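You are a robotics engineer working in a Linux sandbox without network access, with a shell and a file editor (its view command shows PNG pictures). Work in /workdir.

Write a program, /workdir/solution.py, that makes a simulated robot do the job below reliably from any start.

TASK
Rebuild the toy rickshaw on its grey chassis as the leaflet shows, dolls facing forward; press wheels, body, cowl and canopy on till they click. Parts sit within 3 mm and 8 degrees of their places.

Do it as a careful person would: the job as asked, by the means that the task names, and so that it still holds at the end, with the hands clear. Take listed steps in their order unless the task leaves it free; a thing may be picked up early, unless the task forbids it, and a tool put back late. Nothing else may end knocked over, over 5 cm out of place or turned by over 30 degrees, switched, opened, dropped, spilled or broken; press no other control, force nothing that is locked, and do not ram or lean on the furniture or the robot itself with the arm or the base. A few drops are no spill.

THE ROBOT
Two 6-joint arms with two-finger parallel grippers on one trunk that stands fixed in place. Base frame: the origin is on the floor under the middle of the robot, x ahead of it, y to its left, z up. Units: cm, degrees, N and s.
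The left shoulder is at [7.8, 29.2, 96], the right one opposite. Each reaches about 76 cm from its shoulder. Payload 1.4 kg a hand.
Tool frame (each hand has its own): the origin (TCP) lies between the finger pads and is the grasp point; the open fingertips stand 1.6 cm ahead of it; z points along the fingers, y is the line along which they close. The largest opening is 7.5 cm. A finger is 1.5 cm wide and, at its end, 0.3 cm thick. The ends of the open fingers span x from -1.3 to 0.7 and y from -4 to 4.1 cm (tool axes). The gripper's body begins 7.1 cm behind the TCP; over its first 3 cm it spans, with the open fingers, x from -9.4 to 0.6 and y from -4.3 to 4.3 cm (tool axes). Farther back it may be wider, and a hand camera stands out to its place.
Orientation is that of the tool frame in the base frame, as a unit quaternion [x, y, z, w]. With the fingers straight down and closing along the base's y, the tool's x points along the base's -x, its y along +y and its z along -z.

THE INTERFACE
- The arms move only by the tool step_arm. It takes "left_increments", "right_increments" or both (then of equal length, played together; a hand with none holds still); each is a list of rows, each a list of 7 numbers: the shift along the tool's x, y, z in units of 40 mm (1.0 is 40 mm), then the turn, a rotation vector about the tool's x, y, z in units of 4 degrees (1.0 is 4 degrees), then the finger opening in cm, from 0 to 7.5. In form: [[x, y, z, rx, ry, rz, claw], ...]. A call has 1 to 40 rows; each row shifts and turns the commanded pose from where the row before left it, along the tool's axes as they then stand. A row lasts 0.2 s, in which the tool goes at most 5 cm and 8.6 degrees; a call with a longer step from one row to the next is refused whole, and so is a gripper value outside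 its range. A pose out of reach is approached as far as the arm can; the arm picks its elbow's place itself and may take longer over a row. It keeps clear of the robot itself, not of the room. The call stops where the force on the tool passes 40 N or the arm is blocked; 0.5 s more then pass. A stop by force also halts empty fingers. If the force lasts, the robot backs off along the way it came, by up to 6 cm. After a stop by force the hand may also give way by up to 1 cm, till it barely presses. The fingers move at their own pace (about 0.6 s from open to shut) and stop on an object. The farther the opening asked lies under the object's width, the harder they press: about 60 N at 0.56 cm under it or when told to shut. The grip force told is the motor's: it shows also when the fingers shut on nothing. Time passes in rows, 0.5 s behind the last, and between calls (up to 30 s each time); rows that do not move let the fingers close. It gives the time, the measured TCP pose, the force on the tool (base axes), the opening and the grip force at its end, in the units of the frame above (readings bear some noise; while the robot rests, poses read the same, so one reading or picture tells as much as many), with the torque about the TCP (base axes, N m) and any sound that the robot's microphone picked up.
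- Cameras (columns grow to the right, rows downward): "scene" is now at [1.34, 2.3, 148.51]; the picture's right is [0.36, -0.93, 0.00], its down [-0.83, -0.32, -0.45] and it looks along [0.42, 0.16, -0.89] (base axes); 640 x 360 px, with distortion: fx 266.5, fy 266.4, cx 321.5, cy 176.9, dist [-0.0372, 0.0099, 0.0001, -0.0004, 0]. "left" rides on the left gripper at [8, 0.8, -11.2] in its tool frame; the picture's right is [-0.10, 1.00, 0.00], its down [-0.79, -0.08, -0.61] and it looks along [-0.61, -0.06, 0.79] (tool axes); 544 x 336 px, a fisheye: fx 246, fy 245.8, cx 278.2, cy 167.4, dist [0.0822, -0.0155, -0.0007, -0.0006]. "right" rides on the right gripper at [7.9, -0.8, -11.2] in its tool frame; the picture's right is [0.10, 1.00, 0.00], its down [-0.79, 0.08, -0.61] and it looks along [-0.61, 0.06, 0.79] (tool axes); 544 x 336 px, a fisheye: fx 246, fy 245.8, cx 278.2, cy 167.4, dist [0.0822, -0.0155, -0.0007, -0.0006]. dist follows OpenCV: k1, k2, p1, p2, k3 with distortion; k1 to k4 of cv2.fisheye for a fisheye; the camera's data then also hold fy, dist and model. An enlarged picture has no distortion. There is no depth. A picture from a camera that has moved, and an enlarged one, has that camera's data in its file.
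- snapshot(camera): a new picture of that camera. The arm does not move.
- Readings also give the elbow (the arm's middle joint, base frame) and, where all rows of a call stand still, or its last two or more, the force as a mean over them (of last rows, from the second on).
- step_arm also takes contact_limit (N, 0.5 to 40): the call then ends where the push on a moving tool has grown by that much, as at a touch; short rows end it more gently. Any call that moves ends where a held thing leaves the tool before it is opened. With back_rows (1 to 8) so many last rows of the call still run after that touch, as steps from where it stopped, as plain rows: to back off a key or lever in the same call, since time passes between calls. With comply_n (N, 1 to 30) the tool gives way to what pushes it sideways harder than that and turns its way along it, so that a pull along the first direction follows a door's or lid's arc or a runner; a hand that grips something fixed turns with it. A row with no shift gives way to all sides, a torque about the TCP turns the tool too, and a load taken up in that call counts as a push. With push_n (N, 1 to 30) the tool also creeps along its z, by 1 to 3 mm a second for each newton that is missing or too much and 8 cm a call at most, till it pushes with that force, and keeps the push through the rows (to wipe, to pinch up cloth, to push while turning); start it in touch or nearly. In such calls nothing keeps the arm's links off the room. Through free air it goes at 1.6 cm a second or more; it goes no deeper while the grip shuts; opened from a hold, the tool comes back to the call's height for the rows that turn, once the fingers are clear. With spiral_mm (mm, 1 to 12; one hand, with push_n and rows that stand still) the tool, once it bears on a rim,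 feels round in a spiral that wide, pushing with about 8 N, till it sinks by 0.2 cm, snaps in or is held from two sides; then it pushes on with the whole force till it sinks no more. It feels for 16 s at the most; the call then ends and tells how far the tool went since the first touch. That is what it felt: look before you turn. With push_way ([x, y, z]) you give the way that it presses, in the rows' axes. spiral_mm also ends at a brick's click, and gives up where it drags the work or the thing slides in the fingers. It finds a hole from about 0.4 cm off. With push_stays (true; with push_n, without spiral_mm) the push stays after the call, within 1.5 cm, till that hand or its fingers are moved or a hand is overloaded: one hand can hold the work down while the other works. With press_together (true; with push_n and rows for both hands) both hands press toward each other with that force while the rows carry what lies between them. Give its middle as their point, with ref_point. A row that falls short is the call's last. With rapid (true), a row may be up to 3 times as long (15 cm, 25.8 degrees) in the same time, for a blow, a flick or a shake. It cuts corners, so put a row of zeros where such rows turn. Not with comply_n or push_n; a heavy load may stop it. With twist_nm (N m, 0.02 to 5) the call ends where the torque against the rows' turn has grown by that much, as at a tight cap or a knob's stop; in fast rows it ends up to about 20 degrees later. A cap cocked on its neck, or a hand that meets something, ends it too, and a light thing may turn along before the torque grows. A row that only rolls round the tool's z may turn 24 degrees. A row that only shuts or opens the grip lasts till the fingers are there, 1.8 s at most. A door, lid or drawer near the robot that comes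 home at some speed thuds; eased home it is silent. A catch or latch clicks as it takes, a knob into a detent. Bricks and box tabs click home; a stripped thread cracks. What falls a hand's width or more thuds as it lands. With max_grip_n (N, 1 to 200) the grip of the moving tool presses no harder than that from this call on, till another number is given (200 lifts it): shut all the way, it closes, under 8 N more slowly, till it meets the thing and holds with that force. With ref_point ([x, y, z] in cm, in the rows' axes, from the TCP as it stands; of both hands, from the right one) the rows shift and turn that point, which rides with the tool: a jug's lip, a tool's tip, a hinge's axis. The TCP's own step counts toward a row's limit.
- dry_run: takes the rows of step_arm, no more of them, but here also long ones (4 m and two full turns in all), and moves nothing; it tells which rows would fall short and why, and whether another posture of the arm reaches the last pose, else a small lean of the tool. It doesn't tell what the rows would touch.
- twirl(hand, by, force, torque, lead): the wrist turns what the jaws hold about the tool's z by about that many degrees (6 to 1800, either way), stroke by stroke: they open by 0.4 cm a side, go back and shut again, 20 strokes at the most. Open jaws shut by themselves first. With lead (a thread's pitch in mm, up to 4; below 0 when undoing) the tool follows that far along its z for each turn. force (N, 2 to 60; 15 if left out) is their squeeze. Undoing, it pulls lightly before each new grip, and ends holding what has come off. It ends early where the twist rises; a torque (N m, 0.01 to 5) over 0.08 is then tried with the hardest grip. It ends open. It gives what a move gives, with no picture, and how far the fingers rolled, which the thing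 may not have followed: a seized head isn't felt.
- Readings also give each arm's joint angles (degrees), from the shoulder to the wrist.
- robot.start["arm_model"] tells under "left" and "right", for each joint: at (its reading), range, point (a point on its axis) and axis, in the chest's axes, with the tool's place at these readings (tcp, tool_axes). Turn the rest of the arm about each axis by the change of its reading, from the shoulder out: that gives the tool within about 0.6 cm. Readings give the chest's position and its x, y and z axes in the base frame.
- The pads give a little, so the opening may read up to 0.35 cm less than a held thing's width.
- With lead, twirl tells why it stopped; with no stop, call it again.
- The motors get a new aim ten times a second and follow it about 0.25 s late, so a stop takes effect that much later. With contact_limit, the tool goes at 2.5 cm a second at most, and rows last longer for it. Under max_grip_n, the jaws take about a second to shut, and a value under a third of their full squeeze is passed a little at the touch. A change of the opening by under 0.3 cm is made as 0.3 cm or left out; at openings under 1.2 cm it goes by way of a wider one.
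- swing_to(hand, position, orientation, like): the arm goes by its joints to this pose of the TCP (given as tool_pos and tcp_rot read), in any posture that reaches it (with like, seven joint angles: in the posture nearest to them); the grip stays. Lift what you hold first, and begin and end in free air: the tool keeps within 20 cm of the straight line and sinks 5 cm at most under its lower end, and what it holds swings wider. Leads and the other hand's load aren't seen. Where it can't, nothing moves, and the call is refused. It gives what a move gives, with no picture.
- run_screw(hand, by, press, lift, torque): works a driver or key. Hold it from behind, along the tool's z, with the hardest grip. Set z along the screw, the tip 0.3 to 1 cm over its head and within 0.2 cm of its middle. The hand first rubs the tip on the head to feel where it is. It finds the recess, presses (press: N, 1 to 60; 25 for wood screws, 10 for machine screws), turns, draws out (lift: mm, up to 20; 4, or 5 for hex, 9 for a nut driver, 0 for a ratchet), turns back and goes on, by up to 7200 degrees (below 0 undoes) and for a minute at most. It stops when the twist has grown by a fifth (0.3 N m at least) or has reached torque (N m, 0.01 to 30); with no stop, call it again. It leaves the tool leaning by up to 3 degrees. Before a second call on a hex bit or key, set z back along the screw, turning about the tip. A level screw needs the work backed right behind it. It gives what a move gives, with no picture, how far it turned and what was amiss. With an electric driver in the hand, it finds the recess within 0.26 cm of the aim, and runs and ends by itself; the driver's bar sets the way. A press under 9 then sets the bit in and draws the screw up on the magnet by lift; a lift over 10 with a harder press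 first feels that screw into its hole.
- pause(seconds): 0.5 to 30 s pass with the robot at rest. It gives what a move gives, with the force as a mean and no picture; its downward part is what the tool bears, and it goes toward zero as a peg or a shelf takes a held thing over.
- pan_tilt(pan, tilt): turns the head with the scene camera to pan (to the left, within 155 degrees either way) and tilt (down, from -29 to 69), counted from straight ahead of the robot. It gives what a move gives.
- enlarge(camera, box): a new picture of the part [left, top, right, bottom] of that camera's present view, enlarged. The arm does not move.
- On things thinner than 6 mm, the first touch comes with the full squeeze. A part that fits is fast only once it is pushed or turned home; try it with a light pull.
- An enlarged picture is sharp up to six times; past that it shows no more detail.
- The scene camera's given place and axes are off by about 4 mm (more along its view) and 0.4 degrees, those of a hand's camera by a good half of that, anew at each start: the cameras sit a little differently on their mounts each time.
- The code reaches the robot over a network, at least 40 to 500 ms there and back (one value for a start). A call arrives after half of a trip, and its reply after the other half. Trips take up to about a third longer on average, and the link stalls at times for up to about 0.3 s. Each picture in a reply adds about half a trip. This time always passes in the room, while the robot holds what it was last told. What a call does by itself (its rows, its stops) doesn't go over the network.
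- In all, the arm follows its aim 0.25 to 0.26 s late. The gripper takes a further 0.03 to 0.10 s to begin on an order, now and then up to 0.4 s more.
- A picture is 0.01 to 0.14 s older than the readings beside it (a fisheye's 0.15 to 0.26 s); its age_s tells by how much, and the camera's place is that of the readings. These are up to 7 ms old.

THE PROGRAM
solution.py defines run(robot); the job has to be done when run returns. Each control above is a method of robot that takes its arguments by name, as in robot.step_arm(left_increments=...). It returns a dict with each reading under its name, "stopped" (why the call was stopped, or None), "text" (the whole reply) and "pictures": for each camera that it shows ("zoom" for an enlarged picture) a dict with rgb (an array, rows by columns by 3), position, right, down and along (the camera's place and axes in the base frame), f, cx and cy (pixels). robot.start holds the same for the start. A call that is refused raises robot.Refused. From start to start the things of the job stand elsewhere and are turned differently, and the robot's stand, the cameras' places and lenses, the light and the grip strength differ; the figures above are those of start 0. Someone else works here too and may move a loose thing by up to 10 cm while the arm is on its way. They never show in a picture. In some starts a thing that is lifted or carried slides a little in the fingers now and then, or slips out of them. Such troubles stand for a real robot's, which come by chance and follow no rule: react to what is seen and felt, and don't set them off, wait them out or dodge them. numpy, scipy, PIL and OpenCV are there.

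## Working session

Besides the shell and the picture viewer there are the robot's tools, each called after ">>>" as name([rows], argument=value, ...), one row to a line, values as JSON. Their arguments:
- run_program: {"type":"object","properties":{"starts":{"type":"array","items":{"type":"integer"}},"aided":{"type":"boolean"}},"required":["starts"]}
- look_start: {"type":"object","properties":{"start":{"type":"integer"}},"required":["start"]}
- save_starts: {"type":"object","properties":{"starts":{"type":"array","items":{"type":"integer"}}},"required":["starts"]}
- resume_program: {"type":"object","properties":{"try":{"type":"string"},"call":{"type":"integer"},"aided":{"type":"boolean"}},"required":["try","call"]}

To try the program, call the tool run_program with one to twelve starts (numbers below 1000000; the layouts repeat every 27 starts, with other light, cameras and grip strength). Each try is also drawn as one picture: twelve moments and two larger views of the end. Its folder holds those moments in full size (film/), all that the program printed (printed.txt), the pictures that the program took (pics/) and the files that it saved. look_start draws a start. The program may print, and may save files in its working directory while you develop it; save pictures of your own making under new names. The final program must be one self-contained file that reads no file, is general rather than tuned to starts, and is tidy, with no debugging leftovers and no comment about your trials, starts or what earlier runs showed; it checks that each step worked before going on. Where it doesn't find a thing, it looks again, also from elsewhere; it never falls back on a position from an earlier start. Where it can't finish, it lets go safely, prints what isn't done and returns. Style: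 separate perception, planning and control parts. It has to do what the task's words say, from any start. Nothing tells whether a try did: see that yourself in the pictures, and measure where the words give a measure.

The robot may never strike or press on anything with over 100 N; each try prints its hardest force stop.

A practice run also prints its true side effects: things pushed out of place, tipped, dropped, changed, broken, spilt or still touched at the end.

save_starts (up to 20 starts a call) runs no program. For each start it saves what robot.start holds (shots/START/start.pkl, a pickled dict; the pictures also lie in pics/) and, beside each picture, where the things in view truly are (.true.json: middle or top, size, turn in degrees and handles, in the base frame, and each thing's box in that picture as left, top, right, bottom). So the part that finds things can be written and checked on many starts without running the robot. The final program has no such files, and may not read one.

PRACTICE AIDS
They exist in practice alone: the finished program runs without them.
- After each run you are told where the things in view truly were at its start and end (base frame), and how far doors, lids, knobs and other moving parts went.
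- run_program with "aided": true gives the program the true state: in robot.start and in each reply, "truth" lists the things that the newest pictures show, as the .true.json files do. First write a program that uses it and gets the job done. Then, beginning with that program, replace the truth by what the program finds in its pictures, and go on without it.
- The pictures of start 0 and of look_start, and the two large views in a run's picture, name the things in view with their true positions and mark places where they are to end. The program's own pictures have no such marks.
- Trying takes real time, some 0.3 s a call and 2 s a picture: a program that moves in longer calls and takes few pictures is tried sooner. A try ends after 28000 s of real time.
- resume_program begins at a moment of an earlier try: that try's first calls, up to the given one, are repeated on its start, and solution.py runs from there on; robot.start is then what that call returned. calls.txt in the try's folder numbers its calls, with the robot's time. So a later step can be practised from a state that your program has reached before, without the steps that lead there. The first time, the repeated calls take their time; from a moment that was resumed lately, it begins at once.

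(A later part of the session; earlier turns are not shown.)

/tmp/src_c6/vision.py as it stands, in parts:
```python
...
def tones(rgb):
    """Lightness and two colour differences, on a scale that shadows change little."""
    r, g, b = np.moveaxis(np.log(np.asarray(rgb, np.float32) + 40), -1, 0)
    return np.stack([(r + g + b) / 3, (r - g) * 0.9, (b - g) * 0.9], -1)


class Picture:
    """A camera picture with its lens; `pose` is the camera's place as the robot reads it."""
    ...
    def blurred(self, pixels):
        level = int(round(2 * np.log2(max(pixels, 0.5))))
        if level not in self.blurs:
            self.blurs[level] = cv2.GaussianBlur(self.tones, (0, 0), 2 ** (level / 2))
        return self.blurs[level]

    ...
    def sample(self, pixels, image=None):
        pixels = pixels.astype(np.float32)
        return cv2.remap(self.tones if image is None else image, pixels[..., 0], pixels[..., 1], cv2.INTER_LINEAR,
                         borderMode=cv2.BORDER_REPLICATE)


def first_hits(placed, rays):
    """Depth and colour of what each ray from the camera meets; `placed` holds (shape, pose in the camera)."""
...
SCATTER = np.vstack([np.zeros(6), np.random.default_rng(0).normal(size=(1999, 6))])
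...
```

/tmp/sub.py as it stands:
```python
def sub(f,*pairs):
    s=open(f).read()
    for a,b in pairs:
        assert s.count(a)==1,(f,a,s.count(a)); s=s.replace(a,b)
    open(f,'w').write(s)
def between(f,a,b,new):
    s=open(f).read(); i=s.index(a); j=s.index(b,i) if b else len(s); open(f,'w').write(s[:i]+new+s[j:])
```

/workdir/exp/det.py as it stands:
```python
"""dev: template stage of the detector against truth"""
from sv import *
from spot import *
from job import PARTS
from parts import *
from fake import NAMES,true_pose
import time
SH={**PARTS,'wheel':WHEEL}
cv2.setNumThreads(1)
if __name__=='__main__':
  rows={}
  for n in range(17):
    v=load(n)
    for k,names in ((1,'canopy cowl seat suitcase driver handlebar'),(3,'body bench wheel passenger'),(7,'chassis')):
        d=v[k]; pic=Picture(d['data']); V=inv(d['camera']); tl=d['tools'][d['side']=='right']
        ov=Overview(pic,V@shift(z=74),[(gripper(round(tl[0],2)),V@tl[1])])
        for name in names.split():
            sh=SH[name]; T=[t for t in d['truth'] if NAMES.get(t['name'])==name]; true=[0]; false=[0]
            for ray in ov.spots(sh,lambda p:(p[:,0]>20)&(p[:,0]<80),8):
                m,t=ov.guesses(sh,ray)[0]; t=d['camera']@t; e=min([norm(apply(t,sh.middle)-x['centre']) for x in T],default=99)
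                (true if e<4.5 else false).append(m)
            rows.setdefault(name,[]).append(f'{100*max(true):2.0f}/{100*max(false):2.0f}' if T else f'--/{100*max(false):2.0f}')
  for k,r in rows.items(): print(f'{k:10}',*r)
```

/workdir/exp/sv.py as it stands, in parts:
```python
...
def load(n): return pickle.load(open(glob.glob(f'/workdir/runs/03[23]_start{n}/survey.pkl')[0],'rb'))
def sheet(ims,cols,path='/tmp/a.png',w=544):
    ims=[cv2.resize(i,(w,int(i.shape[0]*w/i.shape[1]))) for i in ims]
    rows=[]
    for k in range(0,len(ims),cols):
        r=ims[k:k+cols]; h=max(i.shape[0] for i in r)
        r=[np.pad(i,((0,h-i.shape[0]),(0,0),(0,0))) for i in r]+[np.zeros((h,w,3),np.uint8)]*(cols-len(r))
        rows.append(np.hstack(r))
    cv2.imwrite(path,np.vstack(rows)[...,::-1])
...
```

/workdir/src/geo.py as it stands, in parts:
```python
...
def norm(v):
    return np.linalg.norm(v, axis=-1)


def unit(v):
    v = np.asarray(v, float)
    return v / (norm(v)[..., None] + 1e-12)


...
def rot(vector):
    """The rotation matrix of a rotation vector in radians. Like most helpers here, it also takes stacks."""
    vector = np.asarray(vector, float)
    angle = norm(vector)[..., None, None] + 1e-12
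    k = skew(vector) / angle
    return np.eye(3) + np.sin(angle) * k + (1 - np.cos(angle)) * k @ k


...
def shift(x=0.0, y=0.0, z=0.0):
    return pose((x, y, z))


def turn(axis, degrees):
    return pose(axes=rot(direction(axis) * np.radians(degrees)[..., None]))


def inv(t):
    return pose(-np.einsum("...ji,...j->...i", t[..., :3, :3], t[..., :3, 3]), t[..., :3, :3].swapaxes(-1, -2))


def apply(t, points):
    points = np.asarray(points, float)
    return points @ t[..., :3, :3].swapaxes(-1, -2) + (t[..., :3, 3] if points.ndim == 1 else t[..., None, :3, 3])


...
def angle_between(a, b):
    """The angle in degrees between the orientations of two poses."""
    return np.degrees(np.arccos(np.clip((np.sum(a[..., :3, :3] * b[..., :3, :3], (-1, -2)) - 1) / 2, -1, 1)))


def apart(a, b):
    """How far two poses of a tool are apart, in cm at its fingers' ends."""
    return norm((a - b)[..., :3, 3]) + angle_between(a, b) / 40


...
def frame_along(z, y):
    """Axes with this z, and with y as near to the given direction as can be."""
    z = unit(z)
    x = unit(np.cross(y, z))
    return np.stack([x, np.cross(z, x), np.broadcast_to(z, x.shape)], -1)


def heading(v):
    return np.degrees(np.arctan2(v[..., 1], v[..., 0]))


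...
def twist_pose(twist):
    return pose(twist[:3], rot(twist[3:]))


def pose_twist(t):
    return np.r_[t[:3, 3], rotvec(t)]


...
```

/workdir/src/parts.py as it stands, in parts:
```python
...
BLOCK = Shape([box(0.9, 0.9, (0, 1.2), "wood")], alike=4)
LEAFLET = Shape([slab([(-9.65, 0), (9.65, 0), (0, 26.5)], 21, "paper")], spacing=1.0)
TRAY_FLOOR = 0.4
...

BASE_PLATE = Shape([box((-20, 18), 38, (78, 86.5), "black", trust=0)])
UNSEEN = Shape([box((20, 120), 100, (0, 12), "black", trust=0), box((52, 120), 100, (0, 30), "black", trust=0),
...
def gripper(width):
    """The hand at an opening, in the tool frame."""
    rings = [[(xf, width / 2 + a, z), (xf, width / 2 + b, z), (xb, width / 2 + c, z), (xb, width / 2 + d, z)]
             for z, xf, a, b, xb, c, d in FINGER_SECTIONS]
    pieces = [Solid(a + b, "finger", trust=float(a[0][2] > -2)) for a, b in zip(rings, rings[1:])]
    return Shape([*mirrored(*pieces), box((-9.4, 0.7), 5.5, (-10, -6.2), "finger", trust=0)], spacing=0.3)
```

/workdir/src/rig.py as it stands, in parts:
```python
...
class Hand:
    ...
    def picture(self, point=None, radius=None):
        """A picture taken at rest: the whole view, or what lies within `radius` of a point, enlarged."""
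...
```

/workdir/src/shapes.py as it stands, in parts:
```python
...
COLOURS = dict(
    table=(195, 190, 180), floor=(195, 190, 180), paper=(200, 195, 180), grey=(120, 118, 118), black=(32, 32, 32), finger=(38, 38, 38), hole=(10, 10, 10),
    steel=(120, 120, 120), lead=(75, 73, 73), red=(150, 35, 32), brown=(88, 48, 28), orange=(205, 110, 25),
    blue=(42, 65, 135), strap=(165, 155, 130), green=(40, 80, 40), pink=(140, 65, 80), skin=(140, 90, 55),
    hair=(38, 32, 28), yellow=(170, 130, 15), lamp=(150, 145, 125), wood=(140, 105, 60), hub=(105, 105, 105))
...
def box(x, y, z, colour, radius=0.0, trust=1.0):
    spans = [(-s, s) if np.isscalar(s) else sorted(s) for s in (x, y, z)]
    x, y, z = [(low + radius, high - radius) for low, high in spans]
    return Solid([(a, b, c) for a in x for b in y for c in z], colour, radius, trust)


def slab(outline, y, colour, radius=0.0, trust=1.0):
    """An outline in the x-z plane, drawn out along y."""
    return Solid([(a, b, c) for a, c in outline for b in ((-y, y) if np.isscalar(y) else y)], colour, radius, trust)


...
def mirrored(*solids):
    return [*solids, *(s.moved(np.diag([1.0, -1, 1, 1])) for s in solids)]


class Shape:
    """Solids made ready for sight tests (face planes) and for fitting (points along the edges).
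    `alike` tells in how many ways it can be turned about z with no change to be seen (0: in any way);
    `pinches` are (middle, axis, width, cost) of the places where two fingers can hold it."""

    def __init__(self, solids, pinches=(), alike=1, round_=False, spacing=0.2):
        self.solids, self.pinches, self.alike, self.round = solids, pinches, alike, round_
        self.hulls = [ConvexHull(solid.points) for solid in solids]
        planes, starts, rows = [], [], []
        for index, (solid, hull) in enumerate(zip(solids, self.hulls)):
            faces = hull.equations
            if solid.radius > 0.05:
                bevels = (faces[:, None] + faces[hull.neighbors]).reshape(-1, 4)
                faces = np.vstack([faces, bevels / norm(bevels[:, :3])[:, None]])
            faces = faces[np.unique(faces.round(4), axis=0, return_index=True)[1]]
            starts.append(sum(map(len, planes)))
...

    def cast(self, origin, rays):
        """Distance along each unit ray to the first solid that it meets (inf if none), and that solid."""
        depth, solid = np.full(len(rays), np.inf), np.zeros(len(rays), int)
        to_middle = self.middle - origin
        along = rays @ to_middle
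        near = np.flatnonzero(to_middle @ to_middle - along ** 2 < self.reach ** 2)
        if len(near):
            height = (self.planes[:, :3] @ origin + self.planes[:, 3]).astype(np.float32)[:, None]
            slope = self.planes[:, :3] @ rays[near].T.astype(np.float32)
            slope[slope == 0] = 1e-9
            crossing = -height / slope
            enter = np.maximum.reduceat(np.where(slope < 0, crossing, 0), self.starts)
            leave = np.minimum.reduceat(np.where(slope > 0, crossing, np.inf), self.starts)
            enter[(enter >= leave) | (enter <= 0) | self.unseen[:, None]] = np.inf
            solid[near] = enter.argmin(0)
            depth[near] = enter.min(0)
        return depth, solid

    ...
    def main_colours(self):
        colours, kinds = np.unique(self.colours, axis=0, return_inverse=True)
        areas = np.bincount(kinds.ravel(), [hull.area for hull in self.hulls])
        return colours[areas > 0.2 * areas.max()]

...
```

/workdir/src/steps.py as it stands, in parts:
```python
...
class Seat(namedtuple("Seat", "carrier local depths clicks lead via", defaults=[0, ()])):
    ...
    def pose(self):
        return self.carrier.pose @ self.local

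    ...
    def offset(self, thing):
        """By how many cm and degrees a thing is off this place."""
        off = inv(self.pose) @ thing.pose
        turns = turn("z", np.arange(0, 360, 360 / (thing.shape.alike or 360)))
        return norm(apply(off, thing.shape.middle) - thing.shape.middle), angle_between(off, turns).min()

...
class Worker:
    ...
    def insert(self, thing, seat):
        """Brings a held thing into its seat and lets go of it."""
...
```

View /tmp/a.png

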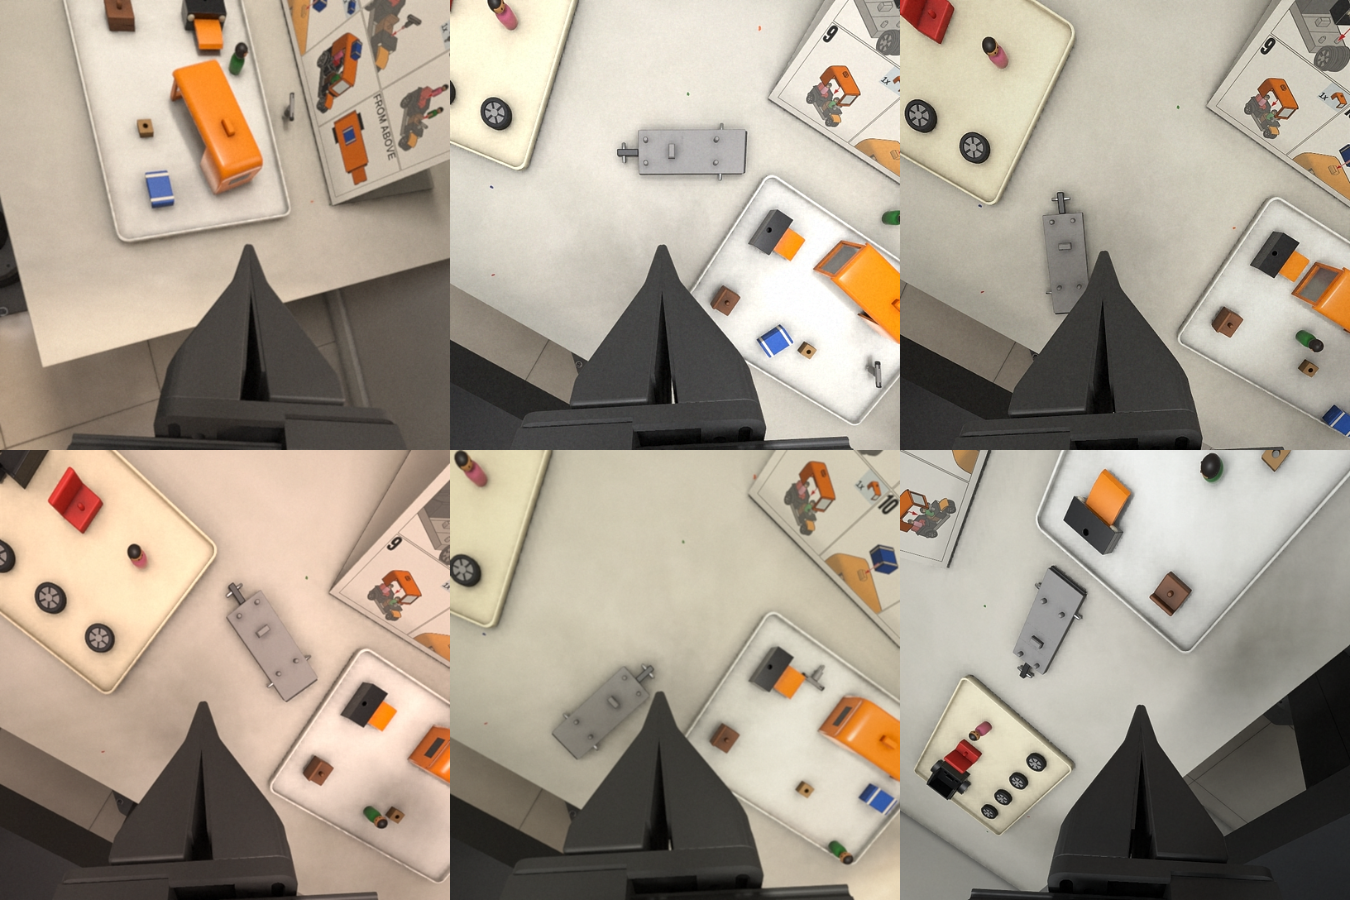

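```bash
cd /workdir && cat > src/spot.py <<'E'
import cv2
import numpy as np
from geo import *
from vision import *


def resemblance(seen, colours):
    """How much tones, taken relative to the table's, look like each of some colours lit from above: from 0 to 1."""
    wanted = 0.75 * (tones(colours) - tones(COLOURS["table"]))
    off, strength, hue = seen[..., None, :] - wanted, norm(wanted[:, 1:]), unit(wanted[:, 1:] + 1e-6)
    paler, beside = np.sum(off[..., 1:] * hue, -1), off[..., 1] * hue[:, 1] - off[..., 2] * hue[:, 0]
    misfit = (off[..., 0] / 0.33) ** 2 + (paler / (0.07 + 0.35 * strength)) ** 2 + (beside / (0.07 + 0.15 * strength)) ** 2
    return np.exp(-0.5 * misfit) * np.clip(norm(seen)[..., None] / norm(wanted) * 4 - 0.8, 0, 1)


def bareness(seen):
    """How much such tones look like the table, a tray or a faint shadow on them."""
    return np.clip((seen[..., 0] + 0.45) / 0.35, 0, 1) * np.clip((0.4 - norm(seen[..., 1:])) / 0.2, 0, 1)


def swollen(image, pixels):
    return cv2.dilate(image, cv2.getStructuringElement(cv2.MORPH_ELLIPSE, (2 * int(pixels) + 1,) * 2))


class Overview:
    """A picture of the table from above, made ready for seeking things in it. Poses are in the camera's frame."""

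    STRIDE = 3

    def __init__(self, picture, table, known):
        self.picture = picture
        self.pixels = np.stack(np.meshgrid(*(np.arange(1, size, self.STRIDE) for size in picture.size)), -1)
        self.rays = picture.rays(self.pixels)
        self.update(table, known)
        self.scale = picture.focal[0] / np.percentile(self.distances(self.rays, 0), 30)
        coarse, size = picture.sample(self.pixels, picture.blurred(1.4)), self.scale / self.STRIDE
        white = np.median(coarse[(coarse[..., 0] >= np.percentile(coarse[..., 0], 65))], 0)
        light = cv2.morphologyEx(coarse[..., 0], cv2.MORPH_CLOSE, np.ones((int(9 * size),) * 2))
        light = cv2.GaussianBlur(np.maximum(light, white[0] - 0.3), (0, 0), 2 * size)
        self.tones = picture.tones - white
        self.tones[..., 0] += white[0] - cv2.resize(light, tuple(picture.size))

    def update(self, table, known):
        """`table` is a level pose on the table's top; `known` holds the shapes and poses of what is known to be there."""
        self.table, self.known = table, known
        self.cover = first_hits(known, self.rays.reshape(-1, 3))[0].reshape(self.rays.shape[:2])

    def distances(self, rays, height):
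        """How far along each ray it is to this height over the table."""
        return (self.table[:3, 3] @ self.table[:3, 2] + height) / np.minimum(rays @ self.table[:3, 2], -0.05)

    def shows(self, points, margin=4):
        """Which points are in the picture and not behind anything known."""
        pixels = self.picture.pixels(points)
        cells = np.clip(pixels // self.STRIDE, 0, np.array(self.cover.shape[::-1]) - 1).astype(int)
        return self.picture.inside(pixels, margin) & (self.cover[cells[..., 1], cells[..., 0]] > norm(points) - 1)

    def seen(self, pixels, blur):
        return self.picture.sample(pixels, cv2.GaussianBlur(self.tones, (0, 0), blur))

    def spots(self, shape, likely, count):
        """Rays toward the patches that have the colours and the size of a shape. `likely` is a test for points."""
        size, distances = shape.reach * self.scale / self.STRIDE, self.distances(self.rays, 1.2)
        alike = resemblance(self.seen(self.pixels, 1), shape.main_colours).astype(np.float32)
        alike *= 1 - swollen(np.uint8(self.cover < distances - 0.3), 1.5)[..., None]
        near, far = (cv2.GaussianBlur(alike, (0, 0), share * size).reshape(alike.shape) for share in (0.35, 1.3))
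        merit = np.sqrt(np.maximum(near - far, 0)).mean(-1)
        peaks = (merit >= swollen(merit, 0.6 * size)) & (merit > 0.12)
        peaks[peaks] = likely(apply(inv(self.table), self.rays[peaks] * distances[peaks, None]))
        return self.rays[peaks][np.argsort(-merit[peaks])[:count]]

    def guesses(self, shape, ray):
        """Tries a shape in each rest and heading near a ray; gives merits and unlike poses, the best first."""
        cell, inner, slide = shape.reach / 10, 12, 5
        axes, distance = frame_along(ray, (0, 1, 0)), self.distances(ray, 1.2)
        steps = np.arange(-inner - slide, inner + slide + 1) * cell
        rays = unit(ray * distance + steps[:, None, None] * axes[:, 0] + steps[:, None] * axes[:, 1])
        pixels = self.picture.pixels(rays)
        seen = self.seen(pixels, max(0.5, 0.35 * cell * self.scale))
        colours, kinds = np.unique(shape.colours, axis=0, return_inverse=True)
        layers = np.dstack([resemblance(seen, colours), bareness(seen)])
        cover = np.where(self.picture.inside(pixels), first_hits(self.known, rays.reshape(-1, 3))[0].reshape(rays.shape[:2]), 0)
        layers[np.isfinite(cover), -1] = 0.75
        layers[cover < distance - 0.5, :-1] = 0.35
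        windows = np.lib.stride_tricks.sliding_window_view(layers, (2 * inner + 1,) * 2, (0, 1)).reshape((2 * slide + 1) ** 2, -1)
        shifts, core, found = rays[inner:-inner, inner:-inner].reshape(-1, 3), rays[slide:-slide, slide:-slide].reshape(-1, 3), []
        for rest, _ in shape.rests:
            height = apply(rest, shape.middle)[2] + 0.2
            alike = (shape.alike or 24) if abs(rest[2, 2]) > 0.9 else 1
            for turned in pose(axes=self.table[:3, :3]) @ turn("z", np.arange(0, 360 / alike, 15)) @ rest:
                turned[:3, 3] = -turned[:3, :3] @ shape.middle
                t = pose(ray * self.distances(ray, height)) @ turned
                depth, solid = shape.cast(inv(t)[:3, 3], core @ t[:3, :3])
                within = np.isfinite(depth)
                ring = swollen(np.uint8(within).reshape(2 * inner + 1, -1), 2).ravel() - within
                inside = (kinds.ravel()[solid] == np.arange(len(colours))[:, None]) * within
                merits = windows[:, :inside.size] @ inside.ravel() / within.sum() * (windows[:, inside.size:] @ ring / ring.sum())
                best = shifts[merits.argmax()]
                found.append((merits.max() + 0.03 * (rest[2, 2] > 0.9), pose(best * self.distances(best, height)) @ turned))
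        unlike = []
        for merit, t in sorted(found, key=lambda entry: -entry[0]):
            if all(angle_between(t, shape.nearest_alike(other, t)) > 50 for _, other in unlike):
                unlike.append((merit, t))
        return unlike

    def ridges(self, sign):
        """For eight directions, how much each pixel looks like a thin line: a bright one, or with sign -1 a dark one."""
        width = max(0.9, 0.14 * self.scale)
        dy, dx = np.gradient(cv2.GaussianBlur(self.picture.tones[..., 0], (0, 0), width))
        (dxy, dxx), dyy = np.gradient(dx), np.gradient(dy, axis=0)
        maps = []
        for angle in np.arange(8) * np.pi / 8:
            c, s = np.cos(angle), np.sin(angle)
            across = s * s * dxx - 2 * c * s * dxy + c * c * dyy
            ridge = np.maximum(width ** 2 * (-sign * across - np.abs(dxx + dyy - across)) - 0.5 * width * np.hypot(dx, dy) - 0.001, 0)
            maps.append(np.float32(ridge / (ridge + 0.006)))
        return maps

    def traces(self, shape, headings):
        """The poses in which a standing shape's thin lines suit the picture best, and the share of them that is seen."""
        sign, points, tangents = shape.lines
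        ridges = self.ridges(sign)

        def scores(poses, slack, stride):
            maps = np.array([cv2.GaussianBlur(swollen(ridge, slack * self.scale), (0, 0), 0.5 + 0.3 * slack * self.scale) for ridge in ridges])
            for batch in np.array_split(poses.astype(np.float32), 1 + len(poses) // 3000):
                here, there = (apply(batch, p[::stride]) for p in (points, points + 0.3 * tangents))
                pixels = self.picture.pixels(here)
                ways = np.rint(heading(self.picture.pixels(there) - pixels) / 22.5).astype(int) % 8
                columns, rows = np.moveaxis(np.clip(pixels + 0.5, 0, self.picture.size - 1).astype(int), -1, 0)
                yield np.mean((maps[ways, rows, columns] - 0.15 - 0.2 * slack) * self.shows(here), 1)

        spots = np.stack(np.meshgrid(np.arange(30, 95, 1.5), np.arange(-50, 70, 1.5), 0), -1).reshape(-1, 3)
        poses = (self.table @ pose(spots)[self.picture.inside(self.picture.pixels(apply(self.table, spots)))][:, None]
                 @ turn("z", headings)).reshape(-1, 4, 4)
        merit, best = np.concatenate(list(scores(poses, 0.9, 3))), []
        while len(best) < 4 and np.isfinite(merit).any():
            best.append(poses[merit.argmax()])
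            merit[apart(poses, best[-1]) < 4] = -np.inf
        best = np.reshape(best, (-1, 4, 4))
        for slack, width in ((0.45, 1), (0.2, 0.5), (0.1, 0.25), (0, 0.12), (0, 0.05)) if len(best) else ():
            twists = SCATTER[:500] * width * [0.7, 0.7, 0.5, 0.02, 0.02, 0.04]
            poses = best[:, None] @ pose(twists[:, :3], rot(twists[:, 3:]))
            merit = np.concatenate(list(scores(poses.reshape(-1, 4, 4), slack, 1))).reshape(len(best), -1)
            best = poses[np.arange(len(best)), merit.argmax(1)]
        return sorted(zip(merit.max(-1, initial=0), best), key=lambda entry: -entry[0]) if len(best) else []

    def brink(self, points):
        """The table's front edge: the nearest long step in lightness before some points on the table.
        Gives a level pose on it whose x points to the table, in the table's frame; or None."""
        lines = shift(y=points[:, 1].mean()) @ pose(np.outer(np.arange(12, 60, 0.25), (1, 0, 0)))[:, None] @ turn("z", np.arange(-15, 15, 0.5))
        lines = lines[apply(inv(lines), points)[..., 0].min(-1) > 1]
        on, off = (apply(self.table @ lines, np.outer(np.arange(-36, 37, 1.5), (0, 1, 0)) + [x, 0, 0]) for x in (0.45, -0.45))
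        shown = self.shows(on) & self.shows(off)
        steps = np.subtract(*(self.picture.sample(self.picture.pixels(side))[..., 0] for side in (on, off))) if len(lines) else shown
        shares = np.sum(np.clip(steps / 0.08, 0, 1) * shown, 1) / np.maximum(shown.sum(1), 20)
        clear = shares > max(0.55, 0.85 * shares.max(initial=0))
        return lines[clear][np.argmax((lines[:, 0, 3] + 20 * shares)[clear])] if clear.any() else None
E
python - <<'E'
exec(open('/tmp/sub.py').read())
sub('/workdir/src/shapes.py',("strap=(165, 155, 130)","strap=(175, 170, 165)"),
("        return colours[areas > 0.2 * areas.max()]","        return colours[(areas > 0.2 * areas.max()) & (colours.min(1) < 150)]"),
('''    `pinches` are (middle, axis, width, cost) of the places where two fingers can hold it."""

    def __init__(self, solids, pinches=(), alike=1, round_=False, spacing=0.2):
        self.solids, self.pinches, self.alike, self.round = solids, pinches, alike, round_
''','''    `pinches` are (middle, axis, width, cost) of the places where two fingers can hold it;
    `lines` are the thin lines by which a pale thing is known."""

    def __init__(self, solids, pinches=(), alike=1, round_=False, spacing=0.2, lines=None):
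        self.solids, self.pinches, self.alike, self.round, self.lines = solids, pinches, alike, round_, lines
'''),
('''    def cast(self''','''    def nearest_alike(self, t, other):
        """Of the poses in which the shape looks as it does in `t`, the one that is nearest to another."""
        poses = t @ turn("z", np.arange(0, 360, 360 / (self.alike or 360)))
        return poses[angle_between(poses, other).argmin()]

    def cast(self'''),
('''class Shape:''','''def drawn(sign, *strokes):
    """Bright (1) or dark (-1) lines between pairs of ends, as points along them and their directions."""
    parts = [np.linspace(a, b, int(norm(np.subtract(b, a)) / 0.8)) for a, b in strokes]
    return sign, np.float32(np.vstack(parts)), np.float32(np.vstack([unit(np.gradient(part, axis=0)) for part in parts]))


class Shape:'''))
between('/workdir/src/parts.py','LEAFLET = ','BASE_PLATE','''PAGE = shift(z=0.2) @ turn("y", 30)
LEAFLET = Shape([slab([(0, 0), (19.3, 0), (15.1, 26.5), (0, 0.2)], 21, "paper")], spacing=1.0, lines=drawn(
    -1, *(apply(PAGE, [(0, -20, z), (0, 20, z)]) for z in (-0.16, 0.72, 9.56, 18.32, 27.12)),
    *(apply(PAGE, [(0, y, 1), (0, y, 27)]) for y in (-20.24, -10.16, 0, 10.16, 20.24))))
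TRAY_FLOOR = 0.4
TRAY = Shape([box(15.4, 10.9, (0, TRAY_FLOOR), "floor", trust=0), *mirrored(box(15.5, (10.6, 11), (0, 1.5), "table")),
              box((15.1, 15.5), 11, (0, 1.5), "table"), box((-15.5, -15.1), 11, (0, 1.5), "table")], alike=2, spacing=1.0,
             lines=drawn(1, *([(-14, y, 1.5), (14, y, 1.5)] for y in (-10.8, 10.8)), *([(x, -9.5, 1.5), (x, 9.5, 1.5)] for x in (-15.3, 15.3))))

''')
sub('/workdir/src/steps.py',('''        off = inv(self.pose) @ thing.pose
        turns = turn("z", np.arange(0, 360, 360 / (thing.shape.alike or 360)))
        return norm(apply(off, thing.shape.middle) - thing.shape.middle), angle_between(off, turns).min()''',
'''        nearest = thing.shape.nearest_alike(self.pose, thing.pose)
        return norm(apply(nearest, thing.shape.middle) - thing.middle), angle_between(nearest, thing.pose)'''))
E
cat > /tmp/t.py <<'E'
import sys; sys.path.insert(0,'/workdir/exp')
from det import *
good=pickle.load(open('/tmp/good.pkl','rb'))
def calibrated(n,k,d):
    F=good[n,k]; V=inv(d['camera'])
    if len(F)<2: return None
    from scipy.optimize import least_squares
    def f(x):
        W=V@shift(50,0,74)@twist_pose(x)@shift(-50,0,-74)
        return np.concatenate([np.r_[(apply(W@t,SH[a].middle)-apply(p,SH[a].middle))/[.1,.1,.25],np.cross((W@t)[:3,2],p[:3,2])/.03] for a,p,t,_ in F]+[x/[3,3,2,.06,.06,.06]])
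    return V@shift(50,0,74)@twist_pose(least_squares(f,np.zeros(6),loss='soft_l1').x)@shift(-50,0,-74)
for n in map(int,sys.argv[1:]):
    v=load(n); TT=[t for d in v for t in d['truth']]
    for k in (1,3,7):
        V=calibrated(n,k,v[k])
        if V is None: continue
        out=[]
        for d in (v[k-1],v[k]):
            pic=Picture(d['data']); tl=d['tools'][d['side']=='right']; t0=time.time()
            ov=Overview(pic,V@shift(z=74),[(gripper(round(tl[0],2)),inv(d['camera'])@tl[1])])
            for sh,name,hs in ((TRAY,'tray',np.arange(0,180,5)),(LEAFLET,'leaflet',np.arange(-40,41,4))):
                s=name[0]+':'
                for m,t in ov.traces(sh,hs)[:3 if sh is TRAY else 2]:
                    C=[shift(*x['centre'][:2],74)@(turn('z',x['yaw']) if sh is TRAY else turn('z',x['yaw']+90)@shift(-9.65)) for x in TT if name in x['name']]
                    t=inv(V)@t; c=min(C,key=lambda c:norm((c-t)[:3,3])) if C else t@shift(99); e=pose_twist(inv(c)@sh.nearest_alike(t,c))
                    s+=f' {m:.2f}'+(f'[{e[0]:.1f} {e[1]:.1f} {e[2]:.1f} {np.degrees(e[4]):.0f} {np.degrees(e[5]):.0f}]' if norm(e[:3])<2.5 else '')
                out.append(s)
            if d is v[k-1]:
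                b=ov.brink(np.array([t['centre'] for t in d['truth']])-[1,0,0]); out.append('b: '+('-' if b is None else f'{apply(b,(0,-b[1,3]+10,0))[0]:.1f} {heading(b[:3,0]):.1f}')+f' {time.time()-t0:.0f}s |')
        print(n,k,*out)
E
OMP_NUM_THREADS=1 python /tmp/t.py 0 3 12 15
```

```text
0 1 t: 0.18 0.17 0.16 l: 0.03[0.3 0.2 0.7 -2 -2] 0.02 b: 20.9 -3.5 5s | t: 0.41[0.1 -0.0 0.4 2 0] 0.23 0.18 l: 0.15[0.2 0.2 0.5 -1 0] 0.13
0 3 t: 0.19 0.17 0.15[0.1 -0.2 0.8 -1 1] l: 0.00 0.00 b: 20.6 0.5 6s | t: 0.49[0.2 -0.0 0.5 -0 0] 0.28 0.26 l: 0.02 0.01
0 7 t: 0.13 0.07 0.06 l: 0.07[-0.1 0.2 0.7 1 -0] 0.06 b: 20.5 0.0 6s | t: 0.32[-0.3 -0.0 0.8 -0 0] 0.21 0.18 l: 0.10 0.09[0.1 0.0 0.5 -0 -1]
3 1 t: 0.13 0.12 0.12[-0.3 -0.0 0.2 0 1] l: 0.04 0.03 b: 47.0 -1.5 5s | t: 0.51[-0.1 -0.2 0.2 0 -0] 0.26 0.24 l: 0.13 0.11
3 3 t: 0.11 0.11 0.11 l: 0.03 0.00 b: 35.8 0.5 4s | t: 0.51[-0.0 -0.1 0.1 -0 0] 0.27 0.23 l: 0.07 0.07
3 7 t: 0.20 0.11[-0.3 1.3 -0.6 2 1] 0.11 l: 0.01 0.01 b: 35.2 0.0 6s | t: 0.25[0.0 0.9 -0.6 0 1] 0.24 0.21 l: 0.07 0.06
12 1 t: 0.25[0.3 0.0 0.9 1 -0] 0.15 0.10 l: 0.09 0.09[0.4 0.2 0.3 0 1] b: - 8s | t: 0.39[0.3 0.0 0.6 1 1] 0.23 0.17 l: 0.14[0.5 0.2 -0.0 -0 1] 0.12
12 3 t: 0.15 0.14 0.14 l: 0.05 0.01 b: 25.0 -0.5 5s | t: 0.56[0.0 -0.1 0.7 -2 -0] 0.25 0.25 l: 0.07 0.06
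12 7 t: 0.14 0.13 0.12 l: 0.02 0.01 b: 25.0 0.5 6s | t: 0.23[0.2 -0.7 0.6 -1 1] 0.15 0.11 l: 0.06[1.0 -0.3 -0.7 0 1] 0.05
15 1 t: 0.08 0.05 0.05 l: 0.00 0.00 b: 31.0 -4.0 5s | t: 0.60[0.1 -0.1 0.0 1 0] 0.20 0.17 l: 0.20[0.2 -0.1 -0.1 0 0] 0.14
15 3 t: 0.16 0.15 0.13[-0.0 0.1 0.2 -1 -0] l: 0.05 0.05 b: 30.6 0.5 4s | t: 0.53[-0.0 -0.0 -0.0 0 -0] 0.26 0.25 l: 0.08 0.08
15 7 t: 0.23 0.21 0.19 l: 0.01 0.00 b: 30.5 0.0 6s | t: 0.17[0.2 -0.3 -0.0 -1 -1] 0.15 0.14 l: 0.05 0.05
```

```bash
cd /workdir && cat > /tmp/m.py <<'E'
import sys; sys.path.insert(0,'/workdir/exp')
from det import *
ims=[]
for n,k in ((3,0),(3,1),(0,1)):
    d=load(n)[k]; pic=Picture(d['data']); V=inv(d['camera']); tl=d['tools'][d['side']=='right']
    ov=Overview(pic,V@shift(z=74),[(gripper(round(tl[0],2)),V@tl[1])]); print(ov.scale)
    ims+=[pic.rgb,*(np.repeat(np.uint8(255*np.max(ov.ridges(s),0))[...,None],3,2) for s in (1,-1))]
sheet(ims,3,w=480)
E
python /tmp/m.py
```

```text
4.86995654341702
9.017451486536949
9.309242848020709
```

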